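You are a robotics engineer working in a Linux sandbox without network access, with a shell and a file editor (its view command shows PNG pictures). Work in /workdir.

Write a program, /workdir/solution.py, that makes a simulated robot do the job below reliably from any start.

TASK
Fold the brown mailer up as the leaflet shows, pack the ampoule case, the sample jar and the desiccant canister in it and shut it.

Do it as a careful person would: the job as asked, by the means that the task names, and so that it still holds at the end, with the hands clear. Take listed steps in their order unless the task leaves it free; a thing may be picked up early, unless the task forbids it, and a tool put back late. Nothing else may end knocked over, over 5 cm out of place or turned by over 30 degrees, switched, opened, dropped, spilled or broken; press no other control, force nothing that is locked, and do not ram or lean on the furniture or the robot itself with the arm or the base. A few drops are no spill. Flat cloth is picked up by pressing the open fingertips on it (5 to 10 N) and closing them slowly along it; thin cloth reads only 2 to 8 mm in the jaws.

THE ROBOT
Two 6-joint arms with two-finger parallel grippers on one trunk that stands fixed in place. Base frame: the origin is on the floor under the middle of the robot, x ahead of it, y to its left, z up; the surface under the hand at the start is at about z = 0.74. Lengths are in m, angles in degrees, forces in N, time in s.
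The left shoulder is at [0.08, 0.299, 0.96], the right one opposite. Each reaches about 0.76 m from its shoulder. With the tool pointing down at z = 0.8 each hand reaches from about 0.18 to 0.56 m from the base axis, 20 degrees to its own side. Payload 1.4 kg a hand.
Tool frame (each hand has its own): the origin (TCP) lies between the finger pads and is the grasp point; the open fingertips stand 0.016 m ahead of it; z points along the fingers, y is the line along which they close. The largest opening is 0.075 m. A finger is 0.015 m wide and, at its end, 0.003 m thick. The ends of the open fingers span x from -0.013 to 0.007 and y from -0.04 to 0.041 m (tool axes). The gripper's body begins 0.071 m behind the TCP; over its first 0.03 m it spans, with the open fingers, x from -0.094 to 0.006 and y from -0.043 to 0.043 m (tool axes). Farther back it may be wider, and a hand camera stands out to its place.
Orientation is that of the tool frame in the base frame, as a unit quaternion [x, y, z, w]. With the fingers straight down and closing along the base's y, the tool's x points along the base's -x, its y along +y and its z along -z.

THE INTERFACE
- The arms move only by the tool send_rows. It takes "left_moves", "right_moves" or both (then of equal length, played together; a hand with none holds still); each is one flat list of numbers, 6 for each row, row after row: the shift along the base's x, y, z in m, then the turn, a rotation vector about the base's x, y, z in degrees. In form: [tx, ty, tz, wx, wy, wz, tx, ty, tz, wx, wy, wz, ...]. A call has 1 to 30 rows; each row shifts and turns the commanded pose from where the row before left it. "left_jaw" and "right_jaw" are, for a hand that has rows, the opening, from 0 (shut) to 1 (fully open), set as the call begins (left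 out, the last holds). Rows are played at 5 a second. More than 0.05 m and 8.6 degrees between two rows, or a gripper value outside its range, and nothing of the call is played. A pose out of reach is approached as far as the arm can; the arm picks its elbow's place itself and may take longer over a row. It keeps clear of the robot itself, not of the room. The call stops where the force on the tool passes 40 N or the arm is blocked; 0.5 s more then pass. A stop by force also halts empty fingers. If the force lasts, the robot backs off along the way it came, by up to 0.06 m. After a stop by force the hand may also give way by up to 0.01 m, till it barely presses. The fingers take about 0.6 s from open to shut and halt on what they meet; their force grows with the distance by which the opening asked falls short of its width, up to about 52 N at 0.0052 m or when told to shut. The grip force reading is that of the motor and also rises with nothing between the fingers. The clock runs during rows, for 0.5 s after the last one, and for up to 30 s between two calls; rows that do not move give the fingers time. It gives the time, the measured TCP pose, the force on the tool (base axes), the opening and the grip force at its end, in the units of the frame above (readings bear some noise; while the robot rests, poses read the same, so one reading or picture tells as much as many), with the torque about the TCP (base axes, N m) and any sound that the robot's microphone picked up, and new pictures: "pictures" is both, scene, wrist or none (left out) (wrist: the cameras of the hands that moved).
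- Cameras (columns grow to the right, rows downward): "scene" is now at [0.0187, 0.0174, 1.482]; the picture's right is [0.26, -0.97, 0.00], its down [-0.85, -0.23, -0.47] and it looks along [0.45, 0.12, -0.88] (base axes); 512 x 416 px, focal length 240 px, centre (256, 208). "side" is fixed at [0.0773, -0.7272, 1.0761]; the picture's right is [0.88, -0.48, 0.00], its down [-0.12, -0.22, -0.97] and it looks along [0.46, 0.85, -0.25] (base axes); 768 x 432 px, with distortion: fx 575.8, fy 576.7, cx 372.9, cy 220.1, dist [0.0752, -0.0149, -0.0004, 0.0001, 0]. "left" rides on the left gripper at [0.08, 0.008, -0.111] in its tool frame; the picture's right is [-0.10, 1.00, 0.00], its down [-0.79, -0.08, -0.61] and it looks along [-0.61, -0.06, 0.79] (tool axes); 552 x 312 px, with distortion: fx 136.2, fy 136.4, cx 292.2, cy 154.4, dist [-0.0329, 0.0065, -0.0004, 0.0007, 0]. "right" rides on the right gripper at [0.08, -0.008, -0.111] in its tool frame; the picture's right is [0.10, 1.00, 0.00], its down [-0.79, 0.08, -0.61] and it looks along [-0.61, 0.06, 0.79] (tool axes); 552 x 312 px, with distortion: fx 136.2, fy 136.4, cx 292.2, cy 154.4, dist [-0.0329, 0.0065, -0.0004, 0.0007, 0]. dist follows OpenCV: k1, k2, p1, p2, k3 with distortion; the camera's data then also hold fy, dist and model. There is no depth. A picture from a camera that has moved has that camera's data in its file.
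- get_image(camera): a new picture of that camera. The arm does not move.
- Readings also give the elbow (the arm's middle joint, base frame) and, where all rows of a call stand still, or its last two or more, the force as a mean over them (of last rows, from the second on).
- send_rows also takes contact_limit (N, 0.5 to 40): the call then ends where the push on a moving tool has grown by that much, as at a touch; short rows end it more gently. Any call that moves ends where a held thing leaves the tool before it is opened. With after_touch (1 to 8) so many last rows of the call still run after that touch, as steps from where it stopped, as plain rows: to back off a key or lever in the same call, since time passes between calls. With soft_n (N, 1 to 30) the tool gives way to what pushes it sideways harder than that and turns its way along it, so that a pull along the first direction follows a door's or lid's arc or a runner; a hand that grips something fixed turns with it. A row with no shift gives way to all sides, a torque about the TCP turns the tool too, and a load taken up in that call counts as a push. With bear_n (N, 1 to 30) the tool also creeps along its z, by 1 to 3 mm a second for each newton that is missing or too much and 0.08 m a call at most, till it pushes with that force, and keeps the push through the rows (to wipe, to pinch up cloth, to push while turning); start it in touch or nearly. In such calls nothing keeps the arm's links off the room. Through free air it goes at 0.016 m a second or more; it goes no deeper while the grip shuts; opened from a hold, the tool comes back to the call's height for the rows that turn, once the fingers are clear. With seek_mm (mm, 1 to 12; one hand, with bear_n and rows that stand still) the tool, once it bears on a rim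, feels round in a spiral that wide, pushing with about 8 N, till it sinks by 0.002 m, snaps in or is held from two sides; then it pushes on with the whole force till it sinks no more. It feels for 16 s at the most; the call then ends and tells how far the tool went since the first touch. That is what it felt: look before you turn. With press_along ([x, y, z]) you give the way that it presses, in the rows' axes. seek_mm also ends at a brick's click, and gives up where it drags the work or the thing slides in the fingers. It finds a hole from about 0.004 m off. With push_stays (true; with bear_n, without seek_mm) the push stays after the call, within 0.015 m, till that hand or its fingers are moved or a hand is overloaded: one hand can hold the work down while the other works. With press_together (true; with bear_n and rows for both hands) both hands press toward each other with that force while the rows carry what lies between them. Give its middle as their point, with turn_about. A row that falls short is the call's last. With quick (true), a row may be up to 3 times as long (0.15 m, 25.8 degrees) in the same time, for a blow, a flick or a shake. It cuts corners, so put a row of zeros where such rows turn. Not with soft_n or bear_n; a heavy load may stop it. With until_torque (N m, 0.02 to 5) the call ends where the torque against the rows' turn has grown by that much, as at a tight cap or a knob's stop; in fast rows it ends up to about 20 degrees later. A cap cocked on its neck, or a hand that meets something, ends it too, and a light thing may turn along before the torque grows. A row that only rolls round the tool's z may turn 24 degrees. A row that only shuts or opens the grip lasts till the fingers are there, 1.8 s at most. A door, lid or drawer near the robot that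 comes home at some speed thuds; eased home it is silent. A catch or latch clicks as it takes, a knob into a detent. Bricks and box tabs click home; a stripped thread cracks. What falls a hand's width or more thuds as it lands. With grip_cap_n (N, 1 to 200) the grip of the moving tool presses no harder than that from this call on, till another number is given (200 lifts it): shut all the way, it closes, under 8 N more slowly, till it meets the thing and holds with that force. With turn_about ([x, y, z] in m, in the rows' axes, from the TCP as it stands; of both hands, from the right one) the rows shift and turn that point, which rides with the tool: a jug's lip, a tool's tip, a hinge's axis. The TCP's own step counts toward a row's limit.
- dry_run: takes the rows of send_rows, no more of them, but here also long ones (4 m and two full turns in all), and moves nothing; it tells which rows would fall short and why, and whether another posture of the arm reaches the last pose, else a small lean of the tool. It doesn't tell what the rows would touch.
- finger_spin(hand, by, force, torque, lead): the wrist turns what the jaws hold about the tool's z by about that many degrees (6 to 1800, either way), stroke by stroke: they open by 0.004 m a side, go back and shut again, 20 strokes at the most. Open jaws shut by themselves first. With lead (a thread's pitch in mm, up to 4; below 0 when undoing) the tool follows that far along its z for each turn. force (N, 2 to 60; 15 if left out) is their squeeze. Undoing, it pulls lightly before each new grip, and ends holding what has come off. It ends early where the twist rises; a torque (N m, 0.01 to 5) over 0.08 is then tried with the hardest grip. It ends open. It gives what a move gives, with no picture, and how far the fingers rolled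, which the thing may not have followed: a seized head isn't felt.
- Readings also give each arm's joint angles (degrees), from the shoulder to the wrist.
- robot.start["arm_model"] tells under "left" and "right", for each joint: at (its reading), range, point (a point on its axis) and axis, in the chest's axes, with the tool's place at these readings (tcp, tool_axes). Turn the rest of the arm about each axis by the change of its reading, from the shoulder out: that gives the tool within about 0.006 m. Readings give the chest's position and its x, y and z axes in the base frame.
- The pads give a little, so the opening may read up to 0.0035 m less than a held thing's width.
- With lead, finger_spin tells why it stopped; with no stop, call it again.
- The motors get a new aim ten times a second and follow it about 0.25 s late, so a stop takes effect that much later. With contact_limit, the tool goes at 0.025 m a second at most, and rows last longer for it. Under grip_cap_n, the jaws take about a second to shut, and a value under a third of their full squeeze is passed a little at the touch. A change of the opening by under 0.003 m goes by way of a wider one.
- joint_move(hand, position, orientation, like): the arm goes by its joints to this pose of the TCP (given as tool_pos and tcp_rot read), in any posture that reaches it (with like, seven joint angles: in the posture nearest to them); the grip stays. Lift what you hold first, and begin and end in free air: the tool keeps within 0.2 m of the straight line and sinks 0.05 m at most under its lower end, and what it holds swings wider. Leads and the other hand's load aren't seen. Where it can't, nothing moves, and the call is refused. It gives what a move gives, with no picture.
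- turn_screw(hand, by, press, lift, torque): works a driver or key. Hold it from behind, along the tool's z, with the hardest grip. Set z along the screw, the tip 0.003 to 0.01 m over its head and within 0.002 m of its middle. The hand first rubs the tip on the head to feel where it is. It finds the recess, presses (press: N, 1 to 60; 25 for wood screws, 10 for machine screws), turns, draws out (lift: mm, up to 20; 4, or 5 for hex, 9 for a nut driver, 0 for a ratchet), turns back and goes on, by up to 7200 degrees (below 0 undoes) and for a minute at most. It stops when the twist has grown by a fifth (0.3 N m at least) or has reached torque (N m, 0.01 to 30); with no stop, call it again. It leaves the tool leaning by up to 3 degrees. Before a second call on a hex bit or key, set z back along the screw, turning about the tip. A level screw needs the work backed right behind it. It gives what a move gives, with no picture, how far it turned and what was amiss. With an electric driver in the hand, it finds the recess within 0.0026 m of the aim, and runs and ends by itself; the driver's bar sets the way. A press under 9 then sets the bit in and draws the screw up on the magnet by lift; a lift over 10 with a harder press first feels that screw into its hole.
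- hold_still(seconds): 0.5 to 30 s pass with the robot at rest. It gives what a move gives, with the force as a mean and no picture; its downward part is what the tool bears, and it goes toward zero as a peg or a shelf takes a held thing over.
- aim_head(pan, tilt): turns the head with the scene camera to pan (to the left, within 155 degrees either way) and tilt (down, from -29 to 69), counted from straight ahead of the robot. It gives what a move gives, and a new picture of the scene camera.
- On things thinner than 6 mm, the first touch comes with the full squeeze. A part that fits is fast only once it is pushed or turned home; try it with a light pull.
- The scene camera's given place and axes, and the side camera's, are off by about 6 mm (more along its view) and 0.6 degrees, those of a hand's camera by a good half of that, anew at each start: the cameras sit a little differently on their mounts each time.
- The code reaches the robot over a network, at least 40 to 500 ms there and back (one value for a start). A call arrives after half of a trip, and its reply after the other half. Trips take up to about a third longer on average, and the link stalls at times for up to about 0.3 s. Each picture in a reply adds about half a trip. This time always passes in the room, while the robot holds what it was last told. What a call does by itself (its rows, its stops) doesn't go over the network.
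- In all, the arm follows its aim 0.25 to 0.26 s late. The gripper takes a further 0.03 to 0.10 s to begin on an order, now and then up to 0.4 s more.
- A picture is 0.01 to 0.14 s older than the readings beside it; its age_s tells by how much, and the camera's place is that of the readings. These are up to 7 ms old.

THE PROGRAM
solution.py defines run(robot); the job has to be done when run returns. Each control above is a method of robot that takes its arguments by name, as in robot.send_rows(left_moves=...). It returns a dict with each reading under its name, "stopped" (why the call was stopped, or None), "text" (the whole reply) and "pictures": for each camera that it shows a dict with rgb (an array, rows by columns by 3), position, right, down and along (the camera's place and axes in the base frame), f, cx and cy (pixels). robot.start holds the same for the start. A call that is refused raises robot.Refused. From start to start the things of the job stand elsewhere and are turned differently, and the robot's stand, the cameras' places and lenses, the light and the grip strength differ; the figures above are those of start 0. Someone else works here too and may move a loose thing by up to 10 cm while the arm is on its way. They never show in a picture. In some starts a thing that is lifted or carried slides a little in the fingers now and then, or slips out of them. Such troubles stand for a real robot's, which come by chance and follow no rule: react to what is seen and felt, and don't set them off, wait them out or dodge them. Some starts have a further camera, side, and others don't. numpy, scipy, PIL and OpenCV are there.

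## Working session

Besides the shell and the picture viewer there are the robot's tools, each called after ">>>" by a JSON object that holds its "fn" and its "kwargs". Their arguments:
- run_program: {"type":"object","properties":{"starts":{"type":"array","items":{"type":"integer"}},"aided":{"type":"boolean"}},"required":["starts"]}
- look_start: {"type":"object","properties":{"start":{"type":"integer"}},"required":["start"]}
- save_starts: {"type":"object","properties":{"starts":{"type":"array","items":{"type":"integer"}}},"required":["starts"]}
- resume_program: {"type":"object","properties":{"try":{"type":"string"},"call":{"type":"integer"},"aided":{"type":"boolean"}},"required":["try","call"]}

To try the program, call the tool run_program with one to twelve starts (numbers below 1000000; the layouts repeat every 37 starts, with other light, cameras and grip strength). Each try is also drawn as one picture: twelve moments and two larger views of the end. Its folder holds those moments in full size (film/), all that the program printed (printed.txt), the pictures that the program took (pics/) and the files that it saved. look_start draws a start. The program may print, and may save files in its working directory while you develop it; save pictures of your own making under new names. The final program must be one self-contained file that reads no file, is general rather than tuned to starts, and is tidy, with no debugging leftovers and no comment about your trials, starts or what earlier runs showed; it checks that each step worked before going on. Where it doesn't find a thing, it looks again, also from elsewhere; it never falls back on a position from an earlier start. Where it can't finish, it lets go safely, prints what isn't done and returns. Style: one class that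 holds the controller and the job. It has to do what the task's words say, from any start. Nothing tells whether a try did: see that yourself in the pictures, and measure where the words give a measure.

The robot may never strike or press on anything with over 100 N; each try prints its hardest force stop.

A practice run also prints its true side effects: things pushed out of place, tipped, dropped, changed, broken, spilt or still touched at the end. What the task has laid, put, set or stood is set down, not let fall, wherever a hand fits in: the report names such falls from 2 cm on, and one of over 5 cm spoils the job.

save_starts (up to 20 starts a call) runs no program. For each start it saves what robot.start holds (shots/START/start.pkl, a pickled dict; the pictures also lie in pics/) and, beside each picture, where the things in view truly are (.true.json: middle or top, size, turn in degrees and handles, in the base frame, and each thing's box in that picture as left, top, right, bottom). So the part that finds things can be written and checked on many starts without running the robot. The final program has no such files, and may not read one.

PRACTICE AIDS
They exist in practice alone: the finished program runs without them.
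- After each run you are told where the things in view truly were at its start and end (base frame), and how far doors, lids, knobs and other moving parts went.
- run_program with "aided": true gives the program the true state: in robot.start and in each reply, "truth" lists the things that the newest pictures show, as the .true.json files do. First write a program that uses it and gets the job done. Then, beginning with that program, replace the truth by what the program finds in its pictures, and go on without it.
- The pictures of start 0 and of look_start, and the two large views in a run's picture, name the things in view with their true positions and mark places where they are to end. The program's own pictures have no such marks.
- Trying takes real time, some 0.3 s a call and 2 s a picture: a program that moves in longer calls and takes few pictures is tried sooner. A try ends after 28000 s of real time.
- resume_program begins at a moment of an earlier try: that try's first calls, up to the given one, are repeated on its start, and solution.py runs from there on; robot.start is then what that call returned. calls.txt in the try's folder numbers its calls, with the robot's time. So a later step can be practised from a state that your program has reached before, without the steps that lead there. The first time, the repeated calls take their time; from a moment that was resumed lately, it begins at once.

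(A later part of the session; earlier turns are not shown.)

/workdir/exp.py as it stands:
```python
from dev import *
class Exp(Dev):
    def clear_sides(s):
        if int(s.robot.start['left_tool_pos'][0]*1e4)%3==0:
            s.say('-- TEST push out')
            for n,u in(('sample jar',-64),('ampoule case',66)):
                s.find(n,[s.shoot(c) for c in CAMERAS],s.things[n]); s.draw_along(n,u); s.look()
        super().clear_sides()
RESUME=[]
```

```bash
cd /workdir && wc -l p?.py exp.py && cat p0.py p1.py
```

```text
   312 p0.py
   288 p1.py
   108 p2.py
    83 p3.py
   282 p4.py
   317 p5.py
   607 p6.py
     9 exp.py
  2006 total
"""Fold a roll-end mailer, pack it and shut it.  Lengths are in mm, angles in degrees, forces in N."""
import itertools
import re

import cv2
import numpy as np
from scipy.ndimage import map_coordinates
from scipy.spatial.distance import cdist
from scipy.spatial.transform import Rotation

inv, norm = np.linalg.inv, np.linalg.norm
TABLE = 740.0
FREE = np.zeros(3)                                            # no force

# ---------------------------------------------------------------- geometry


def rot(vector):
    return cv2.Rodrigues(np.radians(np.asarray(vector, float)))[0]


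def rotvec(matrix):
    return Rotation.from_matrix(matrix[:3, :3]).as_rotvec(degrees=True)


def pose(position=(0, 0, 0), matrix=np.eye(3)):
    out = np.eye(4)
    out[:3, :3], out[:3, 3] = matrix, position
    return out


def nudge(six):
    return pose(six[:3], rot(six[3:]))


def about(point, vector):
    matrix = rot(vector)
    return pose(point - matrix @ point, matrix)


def apply(frame, points):
    return np.asarray(points, float) @ frame[:3, :3].T + frame[:3, 3]


def shifted(frame, shift):
    return pose(frame[:3, 3] + shift, frame[:3, :3])


def on_table(place):
    """The frame at (x, y, yaw)."""
    return pose((place[0], place[1], TABLE), rot((0, 0, place[2])))


def way(frame, force=(0, 0, 0)):
    """A frame as a waypoint."""
    return frame[:3, 3], frame[:3, :3], force


def blend(a, b, t):
    return pose(a[:3, 3] + t * (b[:3, 3] - a[:3, 3]), rot(t * rotvec(b @ inv(a))) @ a[:3, :3])


def wrap(angle):
    return (angle + 180) % 360 - 180


def cosd(angle):
    return np.cos(np.radians(angle))


def sind(angle):
    return np.sin(np.radians(angle))


def atand(y, x):
    return np.degrees(np.arctan2(y, x))


def ramp(value, low, high):
    return np.clip((value - low) / (high - low), 0, 1)


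def attitude(heading, pitch=0, lean=0):
    """Hand whose camera looks along heading; pitch swings its tip ahead, lean swings it to the left."""
    return rot((0, 0, heading)) @ rot((lean, 0, 0)) @ rot((0, 180 - pitch, 0))


def project(picture, points):
    """Pixels of points given in the camera's frame."""
    depth = np.maximum(points[..., 2], 1e-3)
    a, b = points[..., 0] / depth, points[..., 1] / depth
    if 'dist' in picture:
        k1, k2, p1, p2, k3 = picture['dist']
        r = np.minimum(a * a + b * b, 8)
        s = 1 + r * (k1 + r * (k2 + r * k3))
        a, b = a * s + 2 * p1 * a * b + p2 * (r + 2 * a * a), b * s + p1 * (r + 2 * b * b) + 2 * p2 * a * b
    return np.stack([picture['f'] * a + picture['cx'], picture.get('fy', picture['f']) * b + picture['cy']], -1)


def sample(image, pixels, outside=np.nan):
    return map_coordinates(image, [pixels[..., 1], pixels[..., 0]], order=1, cval=outside)


# ---------------------------------------------------------------- the arms

HANDS = ('left', 'right')
SIDE, OTHER = {'left': 1, 'right': -1}, {'left': 'right', 'right': 'left'}
TIP = pose((1, -0.7, 16))                                     # middle of the fingertips in the tool frame
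UPPER, FORE, FORE_BEND = 264.0, np.hypot(245, 60), atand(60, 245)
STIFFNESS = np.radians([80, 70, 80, 16, 16, 10]) * 1000       # N mm per degree
FRICTION = np.array([0.3, 0.72, 0.52, 0.48, 0.52, 0.45])      # degrees by which each joint trails
FLEX = 0.09                                                   # give of the links, as a share of the joints'
PAD_GIVE = 0.03                                               # mm by which the jaws read less for each N of grip
MOST_GIVE = 140                                               # a hand that trails by more counts as blocked
SHORTFALL = r'(left|right) hand out of reach.*?row (\d+).*?short by ([\d.]+) m and ([\d.]+)'
LOWEST, HIGHEST = np.array([-148, -88, 2, -88, 2, -118]), np.array([173, 118, 175, 88, 178, 118])
# A finger's outline as its camera sees it: height along the tool, thickness, slanted edge.
FINGER = np.array([[12, 6, 0, -6, -12, -20, -28, -36, -44],
                   [3.22, 4.19, 5.25, 6.31, 7.55, 10.74, 14.08, 17.43, 20.77],
                   [-7.28, -12.69, -17.86, -21.71, -25.56, -30.65, -35.86, -41.87, -47.39]]).T
# Points on the outline of the shut fingers, from their tips.
SHUT = np.array([(x, s * np.interp(-z, -FINGER[:, 0], FINGER[:, 1]), z - 16)
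                 for z in range(16, -45, -2) for s in (1, -1)
                 for x in (5, np.interp(-z, -FINGER[:, 0], FINGER[:, 2]) - 1)])


def forward(hand, angles):
    """Tool pose, and a point on and the direction of each joint's axis."""
    s = SIDE[hand]
    points = np.array([[60, 300 * s, 920], [80, 300 * s, 960], [80, 300 * s, 1224], [325, 300 * s, 1284],
                       [399, 300 * s, 1284], [399, 300 * s, 1284]], float)
    axes = np.array([[0, 0, -s], [0, 1, 0], [0, 1, 0], [0, 1, 0], [0, 0, s], [-s, 0, 0]], float)
    frame = np.eye(4)
    for i, angle in enumerate(angles - np.array([0, 0, 90, 0, 90, 0])):
        step = about(points[i], axes[i] * angle)
        points[i], axes[i] = apply(frame, points[i]), frame[:3, :3] @ axes[i]
        frame = frame @ step
    return frame @ pose((565.4, 300 * s, 1240), rot((0, 90, 0))), points, axes


def inverse(hand, tool):
    """Joint angles for a tool pose, and how much reach is left."""
    s, x, z = SIDE[hand], tool[:3, 0], tool[:3, 2]
    wrist = tool[:3, 3] - 166.4 * z - 44 * x - (60, 300 * s, 960)
    azimuth = atand(wrist[1], wrist[0])
    out, across = np.array([cosd(azimuth), sind(azimuth), 0]), np.array([-sind(azimuth), cosd(azimuth), 0])
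    link = z - across * (z @ across)
    link /= norm(link)
    down = np.cross(across, link)
    r, h = (wrist - 74 * link) @ out - 20, (wrist - 74 * link)[2]
    span = min(np.hypot(r, h), UPPER + FORE - 4)
    cosine = (UPPER ** 2 + span ** 2 - FORE ** 2) / (2 * UPPER * span)
    rise = atand(h, r) + np.degrees(np.arccos(np.clip(cosine, -1, 1)))
    q2 = 90 - rise
    q3 = 90 + FORE_BEND - q2 - atand(h - UPPER * sind(rise), r - UPPER * cosd(rise))
    q4 = wrap(90 - atand(link[2], link @ out) - q2 - q3)
    q5 = 90 + s * np.degrees(np.arcsin(z @ across))
    q6 = -s * atand(np.cross(down, x) @ z, down @ x)
    return np.array([-s * azimuth, q2, q3, q4, q5, q6]), UPPER + FORE - np.hypot(r, h)


def arm_spheres(hand, angles, gap=0):
    """Centres and radii of spheres that cover the hand and the arm."""
    def chain(a, b, count):
        return list(np.linspace(a, b, count))

    tool, joints, axes = forward(hand, angles)
    parts = chain((-44, 0, -112, 35), (-44, 0, -200, 35), 4)
    parts += chain((0, 0, -125, 10), (60, 8 * SIDE[hand], -122, 10), 4)
    for s in (1, -1):
        parts += chain((0, s * (gap / 2 + 1), 10, 7), (-22, s * (gap / 2 + 8), -52, 24), 5)
        parts += chain((-14, 26 * s, -88, 22), (-76, 26 * s, -88, 22), 3)
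    parts = np.array(parts + [(88, 8 * SIDE[hand], -121, 20)])
    parts[:, :3] = apply(tool, parts[:, :3])
    links = ([joints[4] + 52 * SIDE[hand] * axes[4]] + chain(joints[4], joints[3], 3) + chain(joints[3], joints[2], 6)
             + chain(joints[2], joints[1], 6))
    return np.vstack([parts, np.c_[links, [40] * len(links)]])


def stretch(hand, places):
    """How far places lie from the upright axis of an arm's shoulder."""
    return np.hypot(places[..., 0] - 60, places[..., 1] - 300 * SIDE[hand])


def bearing(hand, place):
    return atand(place[1] - 300 * SIDE[hand], place[0] - 60)


def apart(a, b):
    """The room between two sets of spheres."""
    return (cdist(a[:, :3], b[:, :3]) - a[:, 3:] - b[:, 3]).min()


# The plate on which the arms stand.
PLATE_MIDDLE, PLATE_HALF = np.array([45, 0, 817]), np.array([122, 425, 30])

# ---------------------------------------------------------------- the mailer
# Its frame: origin under the middle of the floor, u along its length, v toward the lid, z up.

CARD = 3.0
MIDDLE = np.array([0, 55, 0])                                 # of the flat blank
SPOTS = [(0, -80), (0, 245)] + [(s * u, v) for s in (1, -1) for u, v in   # where it may be pressed
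                                ((185, 0), (122, 0), (70, -80), (55, 20), (112, 80), (50, 140), (100, 175), (50, 238))]
WALLS = ('front', 'back')
LINE = 30                                                     # the u at which the front and back walls are worked
SPRING = 1.15                                                 # N mm that each mm of a crease bears


def make_panels():
    """name: (parent, point on its crease, crease direction, anticlockwise outline) in the flat blank."""
    def both(half):
        return half + [(-u, v) for u, v in half[::-1] if u]

    panels = {'floor': (None, None, None, both([(93.3, -54), (93.3, 54)])),
              'front': ('floor', (0, -54), (-1, 0),
                        both([(0, -101.5), (7, -104.4), (10, -111.3), (90, -111.3), (90, -54)])),
              'back': ('floor', (0, 54), (1, 0), both([(90, 54), (90, 112.2)])),
              'lid': ('back', (0, 112.2), (1, 0), both([(82, 112.2), (82, 216.8)])),
              'tuck': ('lid', (0, 216.8), (1, 0), both([(77, 216.8), (77, 250), (72, 262.5), (59, 268)]))}
    ear = [(90, 56.5), (135, 57), (138, 60), (138, 94), (118, 108.5), (90, 109.5)]
    wing = [(82, 113), (96, 118), (110, 130), (121, 146), (130, 165), (130, 193), (82, 209)]
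    inner = [(158, -51), (213.5, -48.5), (213.5, -38), (216.5, -36), (216.5, -20), (213.5, -18)]
    for hand, s in (('left', -1), ('right', 1)):
        for name, parent, outline in (
                ('front ear', 'front', [(u, -v) for u, v in ear[:1] + ear[:0:-1]]), ('back ear', 'back', ear),
                ('wing', 'lid', wing), ('outer', 'floor', [(93.3, -56), (151.3, -54.5), (151.3, 54.5), (93.3, 56)]),
                ('rim', hand + ' outer', [(151.3, -51.5), (158, -51), (158, 51), (151.3, 51.5)]),
                ('inner', hand + ' rim', inner + [(u, -v) for u, v in inner[::-1]])):
            panels[hand + ' ' + name] = (parent, (s * outline[0][0], 0), (0, -s), [(s * u, v) for u, v in outline[::s]])
    return panels


PANELS = make_panels()
NAMES = list(PANELS)


def radius_of(name, points):
    """How far points of the flat blank lie from a panel's crease."""
    _, point, (a, b), _ = PANELS[name]
    return (np.asarray(points) - point) @ (-b, a)


LENGTH = {name: np.ptp(np.array(outline)[abs(radius_of(name, outline)) < 0.1] @ axis)
          for name, (parent, _, axis, outline) in PANELS.items() if parent}


def make_blank():
    """A map of which panel lies where, points along the panels' edges, and which creases carry which panel."""
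    chart = np.full((800, 900), -1, np.int16)
    edges, carried = [], np.eye(len(NAMES), dtype=bool)
    for k, (parent, _, _, outline) in enumerate(PANELS.values()):
        outline = np.array(outline, float)
        cv2.fillPoly(chart, [np.round((outline + (225, 120)) * 2).astype(np.int32)], k)
        if parent:
            carried[k] |= carried[NAMES.index(parent)]
        for a, b in zip(outline, np.roll(outline, -1, 0)):
            length = norm(b - a)
            along = (b - a) / length
            edges += [[k, *(a + t * along), along[1], -along[0]]
                      for t in np.linspace(2.5, length - 2.5, max(int(length / 5), 1)) if length > 6]
    return chart, np.array(edges), carried


CHART, EDGES, CARRIED = make_blank()
CORNERS = np.array([(u, v, CARD / 2, 1) for _, _, _, outline in PANELS.values() for u, v in outline])
CORNER_PANEL = np.array([k for k, (_, _, _, outline) in enumerate(PANELS.values()) for _ in outline])


def panel_frames(box, angles):
    """Where each panel's part of the flat blank has gone."""
    frames = [box]
    for (parent, point, axis, _), angle in zip(list(PANELS.values())[1:], angles):
        frames.append(frames[NAMES.index(parent)] @ about(np.r_[point, CARD / 2], np.r_[axis, 0] * angle))
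    return np.array(frames)


def panel_at(points):
    """The number of the panel at each of these points of the flat blank, or -1."""
    cell = np.clip(np.round((points[..., :2] + (225, 120)) * 2), 0, (899, 799)).astype(int)
    return CHART[cell[..., 1], cell[..., 0]]


def hinge_at(point, outward, rising=(0, 0, 1)):
    """A frame on a crease: x runs out along the unfolded panel, y the way it is folded."""
    return pose(point, np.array([outward, rising, np.cross(outward, rising)], float).T)


def around(hinge, angle, radius, matrix, back=0, push=0, grip=0):
    """A waypoint behind a panel at that angle, pushing it on, and toward its crease with grip."""
    frame = hinge @ pose(matrix=rot((0, 0, angle)))
    return apply(frame, (radius, -back, 0)), matrix, frame[:3, :3] @ (-grip, push, 0)


def leaning(lean):
    """A hand beside the mailer that lies across; its fingers lean toward the front wall."""
    return attitude(180, 0, lean)


def on_line(v, z, lean):
    return (LINE, v, z), leaning(lean)


def first_hit(frames, eye, points):
    """For rays from the eye through points: where they first meet card, as a share of the way to the point."""
    best = np.full(len(points), np.inf)
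    for k, frame in enumerate(inv(frames)):
        a, ray = apply(frame, eye), (points - eye) @ frame[:3, :3].T
        t = (CARD / 2 - a[2]) / np.where(abs(ray[:, 2]) < 1e-6, 1e-6, ray[:, 2])
        best = np.where((panel_at(a + t[:, None] * ray) == k) & (t > 0), np.minimum(best, t), best)
    return best


# ---------------------------------------------------------------- the things to pack
# Length, width, the height at which it is looked for, and its place in the mailer.

THINGS = {'ampoule case': (70, 30, 16, (40, 0)), 'desiccant canister': (30, 30, 11, (-10, -20)),
          'sample jar': (37, 37, 21, (-37, 16))}
LIKELY, SURE = 0.55, 0.75                                     # scores of a match
PITCH, PITCHES = 12, (12, 0, 25, 35, 43, 49, -12, -25)        # of the hand that packs, and of one that sets aside


def holding(pitch):
    """The fingertips that hold a thing, in the frame of the spot on which it stands."""
    return pose((pitch / 6 - 4, 0, 4 + 7 * abs(sind(pitch))), attitude(0, pitch))


def standing(tip):
    """The place of the thing that these fingertips hold."""
    return np.r_[apply(tip, (-4, 0, -8))[:2], atand(-tip[1, 0], -tip[0, 0])]


def hovering(tip):
    """From where the hand's camera sees the spot of these fingertips past the fingers."""
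    return tip @ pose((-24, 0, -64))


# ---------------------------------------------------------------- what is estimated
# Per arm: joint offsets, base, tool and camera mount; the head camera; one picture's own error; the mailer.

ARM = {'left': slice(0, 24), 'right': slice(24, 48)}
HEAD, SHOT, BOX, CREASES = slice(48, 54), slice(54, 60), slice(60, 63), slice(63, 62 + len(NAMES))
INDEX = {name: CREASES.start + k for k, name in enumerate(NAMES[1:])}
ARM_MEAN = [0, 0.5, 0.8, 0, 0, 0] + [0, 0, 0, 0, -0.9, 0] + [0, 0, -2, 0, 0, 0] + [0] * 6
ARM_SPREAD = ([0.4, 0.5, 0.5, 2, 1.6, 1.6] + [10, 3, 3, 0.4, 0.4, 0.4] + [1, 1, 1, 0.3, 0.3, 1]
              + [2.5, 2.5, 5, 0.25, 0.25, 0.25])
SHOT_SPREAD = [0.7] * 3 + [0.2] * 3
CAMERAS = ('scene',) + HANDS
# Postures in which the arms get to know themselves: aside, height, heading, pitch, lean and gap.
POSTURES = ((130, 130, 0, 10, 10, 75), (110, 65, 0, 0, 42, 40), (170, 70, 60, 20, 0, 20))
# Places from which the hands look for a thing that the head does not see: x, y and heading.
OUTLOOKS = ((330, 170, 100), (330, 200, 0), (400, 280, 10), (330, 150, -40))
# The part of the bench that is mapped: its middle, half its size, and the size of a cell.
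BENCH = ((480, 0), (360, 680), 4)


def cells(middle, half, size):
    """The points of a level grid."""
    axes = [m + size * np.arange(-int(h / size), int(h / size) + 1) for m, h in zip(middle, half)]
    return np.stack(np.meshgrid(*axes, indexing='ij'), -1).astype(float)


def patch(u0, u1, v0, v1):
    """Points all over a level rectangle."""
    return np.array([(u, v, 0) for u in np.linspace(u0, u1, 9) for v in np.linspace(v0, v1, 9)])


def signed_distance(taken):
    """How far each cell of the bench lies outside the taken ones."""
    return BENCH[2] * (cv2.distanceTransform(1 - taken, cv2.DIST_L2, 5) - cv2.distanceTransform(taken, cv2.DIST_L2, 5))


def brownness(tone):
    """1 for card, -1 for what is not, 0 for what is hidden, too dark to tell or may lie on card."""
    red, yellow, light = np.moveaxis(tone, -1, 0)
    card = np.minimum(ramp(red, 0.12, 0.3), ramp(yellow, -0.04, 0.12))
    lit = np.maximum(ramp(light, -1.0, -0.6), ramp(card, 0.7, 1) * ramp(light, -1.6, -1.3))
    return np.nan_to_num((2 * card - 1) * lit * (1 - ramp(yellow, 0.55, 0.7)))


class Packer:
    def __init__(self, robot):
        self.robot, self.now = robot, robot.start
        self.x = np.r_[ARM_MEAN, ARM_MEAN, np.zeros(CREASES.stop - 48)]
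        self.cov = np.diag(np.r_[ARM_SPREAD, ARM_SPREAD, [5] * 3, [0.5] * 3, SHOT_SPREAD, 8, 8, 2,
                                 [0.3] * len(INDEX)] ** 2)
        self.mount = {h: inv(self.read(h)) @ self.stated(self.now['pictures'][h]) for h in HANDS}
        self.sent, self.aim, self.angles, self.slack = {}, {}, {}, {}
        self.jaw = {hand: 75 for hand in HANDS}
        self.adrift = set()                                   # hands whose last command the robot changed
        self.clicks, self.locked = 0, set()                   # tabs heard on the side in work; sides locked
        self.creased = set()                                  # panels that were worked on to the end
        self.things, self.put = {}, {}                        # where the things are, and where they were set down
        self.tried = []                                       # grasps that did not get the thing
        self.room = self.footing = self.spare = None          # charts of the bench
        self.across = self.straight = None                    # the two places at which the mailer is worked on
        for hand in HANDS:
            self.restart(hand)

    # ------------------------------------------------------------ readings and estimates

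    def read(self, hand):
        return pose(1000 * np.array(self.now[hand + '_tool_pos']),
                    Rotation.from_quat(self.now[hand + '_tcp_rot']).as_matrix())

    def gap(self, hand):
        return 1000 * self.now[hand + '_finger_gap']

    @staticmethod
    def stated(picture):
        axes = np.array([picture[k] for k in ('right', 'down', 'along')]).T
        return pose(1000 * np.array(picture['position']), Rotation.from_matrix(axes).as_matrix())

    def arm_errors(self, hand, x):
        e, base = x[ARM[hand]], np.array([60, 300 * SIDE[hand], 920])
        return e[:6], pose(e[6:9]) @ about(base, e[9:12]), nudge(e[12:18]), nudge(e[18:])

    def tool(self, hand, angles, x):
        offsets, base, tool, _ = self.arm_errors(hand, x)
        return base @ forward(hand, angles + offsets)[0] @ tool

    def tip(self, hand):
        """Where the fingertips really are."""
        return self.tool(hand, inverse(hand, self.read(hand))[0] - FLEX * self.strain(hand), self.x) @ TIP

    def strain(self, hand):
        """How far a load holds each joint back from its command."""
        return inverse(hand, self.sent[hand])[0] - self.slack[hand] - inverse(hand, self.read(hand))[0]

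    @staticmethod
    def levers(hand, angles):
        tool, points, axes = forward(hand, angles)
        return np.cross(axes, (tool @ TIP)[:3, 3] - points)

    def effort(self, hand):
        """The force with which the fingertips push, in the mailer's frame."""
        levers = self.levers(hand, inverse(hand, self.read(hand))[0]) / (STIFFNESS * FRICTION)[:, None]
        return np.linalg.lstsq(levers, self.strain(hand) / FRICTION, rcond=None)[0] @ self.box()[:3, :3]

    def where(self, hand, frame=np.eye(4)):
        """The fingertips in a frame that is given in the mailer's."""
        return (inv(self.box() @ frame) @ self.tip(hand))[:3, 3]

    def motor_angles(self, hand, tip):
        offsets, base, tool, _ = self.arm_errors(hand, self.x)
        angles, reach = inverse(hand, inv(base) @ tip @ inv(tool @ TIP))
        return angles - offsets, reach

    def spheres(self, hand, tip, gap=0):
        return arm_spheres(hand, inverse(hand, tip @ inv(TIP))[0], gap)

    def box(self, x=None):
        return on_table((self.x if x is None else x)[BOX])

    def crease(self, name):
        return self.x[INDEX[name]]

    def card(self):
        """Small spheres along the edges of the panels that stand up."""
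        frames = panel_frames(self.box(), self.x[CREASES])[EDGES[:, 0].astype(int)]
        points = np.einsum('nij,nj->ni', frames[:, :3, :2], EDGES[:, 1:3]) + frames[:, :3, 3]
        return np.c_[points, np.full(len(points), CARD)][points[:, 2] > TABLE + 10]

    def assume(self, part, mean, spread):
        """Forget what was known of a part of the estimate and start it anew."""
        if isinstance(part, str):
            part = slice(INDEX[part], INDEX[part] + 1)
        self.x[part] = mean
        self.cov[part, :] = self.cov[:, part] = 0
        self.cov[part, part] = np.diag(np.broadcast_to(np.square(spread), self.x[part].shape))

    def assume_at(self, box):
        self.assume(BOX, (box[0, 3], box[1, 3], atand(box[1, 0], box[0, 0])), (5, 5, 3))

    # ------------------------------------------------------------ pictures

    def shoot(self, camera):
        """A picture, its colours relative to the bench's, and the readings that go with it."""
        if camera not in self.now['pictures']:
            self.now['pictures'].update(self.robot.get_image(camera=camera)['pictures'])
        picture = self.now['pictures'][camera]
        rgb = cv2.GaussianBlur(picture['rgb'].astype(np.float32), (5, 5), 0.6)
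        red, green, blue = np.moveaxis(np.log(rgb + 4), -1, 0)
        tone = np.dstack([red - green, green - blue, green])
        lit = tone[(tone[..., 2] > 4.1) & (tone[..., 1] > -0.1)]
        tone -= np.median(lit[lit[:, 0] < np.percentile(lit[:, 0], 5) + 0.07], 0)
        return dict(picture, name=camera, tone=tone, brown=rgb[..., 0] - rgb[..., 1], light=rgb.mean(2),
                    angles=inverse(camera, self.read(camera))[0] if camera in HANDS else None,
                    robot=np.vstack([self.spheres(h, self.tip(h), self.gap(h)) for h in HANDS]))

    def camera(self, picture, x=None):
        x, name = self.x if x is None else x, picture['name']
        if name not in HANDS:
            return self.stated(picture) @ nudge(x[HEAD]) @ nudge(x[SHOT])
        return (self.tool(name, picture['angles'], x) @ TIP @ nudge(x[SHOT]) @ inv(TIP)
                @ self.mount[name] @ nudge(x[ARM[name]][18:]))

    def from_above(self, picture, grid, height=0):
        """The picture's colours on a level grid; nan where the robot is in the way."""
        camera = self.camera(picture)
        eye, points = camera[:3, 3], np.dstack([grid, np.full(grid.shape[:2], TABLE + height)])
        local = apply(inv(camera), points)
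        pixels = np.where(local[..., 2:] > 0.3 * norm(local, axis=2)[..., None], project(picture, local), -9)
        tone = cv2.remap(picture['tone'], pixels.astype(np.float32), None, cv2.INTER_LINEAR, borderValue=[np.nan] * 3)
        rays = points[::3, ::3] - eye
        centres, radii = picture['robot'][:, :3] - eye, picture['robot'][:, 3] + 12 * (picture['name'] == 'scene')
        around_eye = norm(centres, axis=1) < 45
        limits = np.sqrt((centres[~around_eye] ** 2).sum(1) - radii[~around_eye] ** 2)
        hidden = ((rays / norm(rays, axis=2)[..., None]) @ centres[~around_eye].T > limits).any(2)
        for level in (PLATE_MIDDLE[2] + PLATE_HALF[2], PLATE_MIDDLE[2] - PLATE_HALF[2]):
            crossing = eye + rays * ((level - eye[2]) / rays[..., 2:])
            hidden |= (abs(crossing - PLATE_MIDDLE) < PLATE_HALF + 5).all(2)
        tone[cv2.resize(hidden.astype(np.float32), grid.shape[1::-1]) > 0.3] = np.nan
        return tone

    # ------------------------------------------------------------ finding the mailer by its area

    def view(self, picture, grid):
        """What is needed to compare the mailer's model with a picture."""
        tone = self.from_above(picture, grid)
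        brown = brownness(tone)
        weight = ramp(brown, 0.3, 0.9)
        shade = np.nan_to_num(tone[..., 2])
        return dict(eye=self.camera(picture)[:3, 3], grid=grid, brown=brown, weight=weight,
                    shade=weight * (shade - np.average(shade, weights=weight + 1e-9)))

    @staticmethod
    def paint(view, frames):
        """Which panel each cell of a view should show, counted from 1."""
        eye, grid = view['eye'], view['grid']
        labels = np.zeros(grid.shape[:2], np.uint8)
        corners = np.einsum('nij,nj->ni', frames[CORNER_PANEL, :3], CORNERS)
        flat = eye[:2] + (corners - eye)[:, :2] * ((eye[2] - TABLE) / np.maximum(eye[2] - corners[:, 2:], 15))
        flat = np.round((flat - grid[0, 0])[:, ::-1] * 16 / (grid[1, 0, 0] - grid[0, 0, 0])).astype(np.int32)
        middles = np.array([np.bincount(CORNER_PANEL, c) for c in corners.T]).T / np.bincount(CORNER_PANEL)[:, None]
        for k in np.argsort(middles[:, 2] - 0.2 * norm((middles - eye)[:, :2], axis=1)):
            cv2.fillPoly(labels, [flat[CORNER_PANEL == k]], int(k) + 1, shift=4)
        return labels

    def match(self, views, x):
        """How well the model covers just the card, with each panel evenly shaded."""
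        frames, score = panel_frames(self.box(x), x[CREASES]), 0
        for view in views:
            labels = self.paint(view, frames)
            inside = labels > 0
            count, shade = (np.bincount(labels[inside], view[key][inside], 1) for key in ('weight', 'shade'))
            score += view['brown'][inside].sum() + 6 * (shade ** 2 / (count + 20)).sum()
        return score

    def agreement(self, view):
        """The share of the model's area that the picture confirms."""
        brown = view['brown'][self.paint(view, panel_frames(self.box(), self.x[CREASES])) > 0]
        return brown.clip(0).sum() / (abs(brown).sum() + 50)

    def scan(self, views, ranges):
        """Improve the estimate one number at a time, each within its range; gives the score and the estimate."""
        x = self.x.copy()
        for i, (low, high) in ranges.items():
            x[i] = x[i] if low - 3 < x[i] < high + 3 else (low + high) / 2
        for share in (1, 1, 0.25):
            for i, (low, high) in ranges.items():
                span = share * (high - low)
                values = np.linspace(max(low, x[i] - span), min(high, x[i] + span), int(np.clip(span / 7, 6, 16)))
                values = np.r_[x[i], values]
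                scores = [self.match(views, np.r_[x[:i], value, x[i + 1:]]) for value in values]
                x[i] = values[np.argmax(scores)]
        return max(scores), x

    def search(self, picture):
        """Look for the mailer, in the shape that it is believed to have, all over the bench."""
        view = self.view(picture, cells((420, 60), (560, 640), 5))
        x, best, turn = self.x.copy(), (-np.inf, None), 60 if self.locked else 180
        for yaw in self.x[BOX][2] + np.arange(-turn, turn, 5):
            x[BOX] = 420, 60, yaw
            shape = self.paint(view, panel_frames(self.box(x), x[CREASES]))[56:-56, 72:-72] > 0
            scores = cv2.matchTemplate(view['brown'].astype(np.float32), shape.astype(np.float32), cv2.TM_CCORR)
            i, j = np.unravel_index(scores.argmax(), scores.shape)
            best = max(best, (scores[i, j], (420 + 5 * (i - 56), 60 + 5 * (j - 72), wrap(yaw))))
        self.x[BOX] = best[1]

    def inspect(self, *guesses, cameras=CAMERAS, spread=4):
        """Find the mailer anew, in the best of some guesses at its shape; each gives the ranges of some creases."""
        pictures = [self.shoot(camera) for camera in cameras]
        for last in (False, True):
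            grid = cells(apply(self.box(), MIDDLE)[:2], (300, 300), 2.5)
            views = [self.view(picture, grid) for picture in pictures]
            near = {i: (self.x[i] - d, self.x[i] + d) for i, d in zip(np.r_[BOX], (14, 14, 7))}
            found = [self.scan(views, {**near, **{INDEX[name]: guess[name] for name in guess}})
                     for guess in guesses or [{}]]
            self.x = max(found, key=lambda option: option[0])[1]
            at_limit = any(min(self.x[i] - low, high - self.x[i]) < 0.5 for i, (low, high) in near.items())
            if self.agreement(views[0]) > 0.85 and (last or not at_limit):
                self.assume(BOX, self.x[BOX], (spread, spread, 1.5))
                for name in set().union(*guesses):
                    self.assume(name, self.crease(name), 3)
                if sum(map(self.fit_card, pictures)):
                    return
            if not last:
                self.search(pictures[0])
        raise RuntimeError('the mailer is not seen as expected')
```

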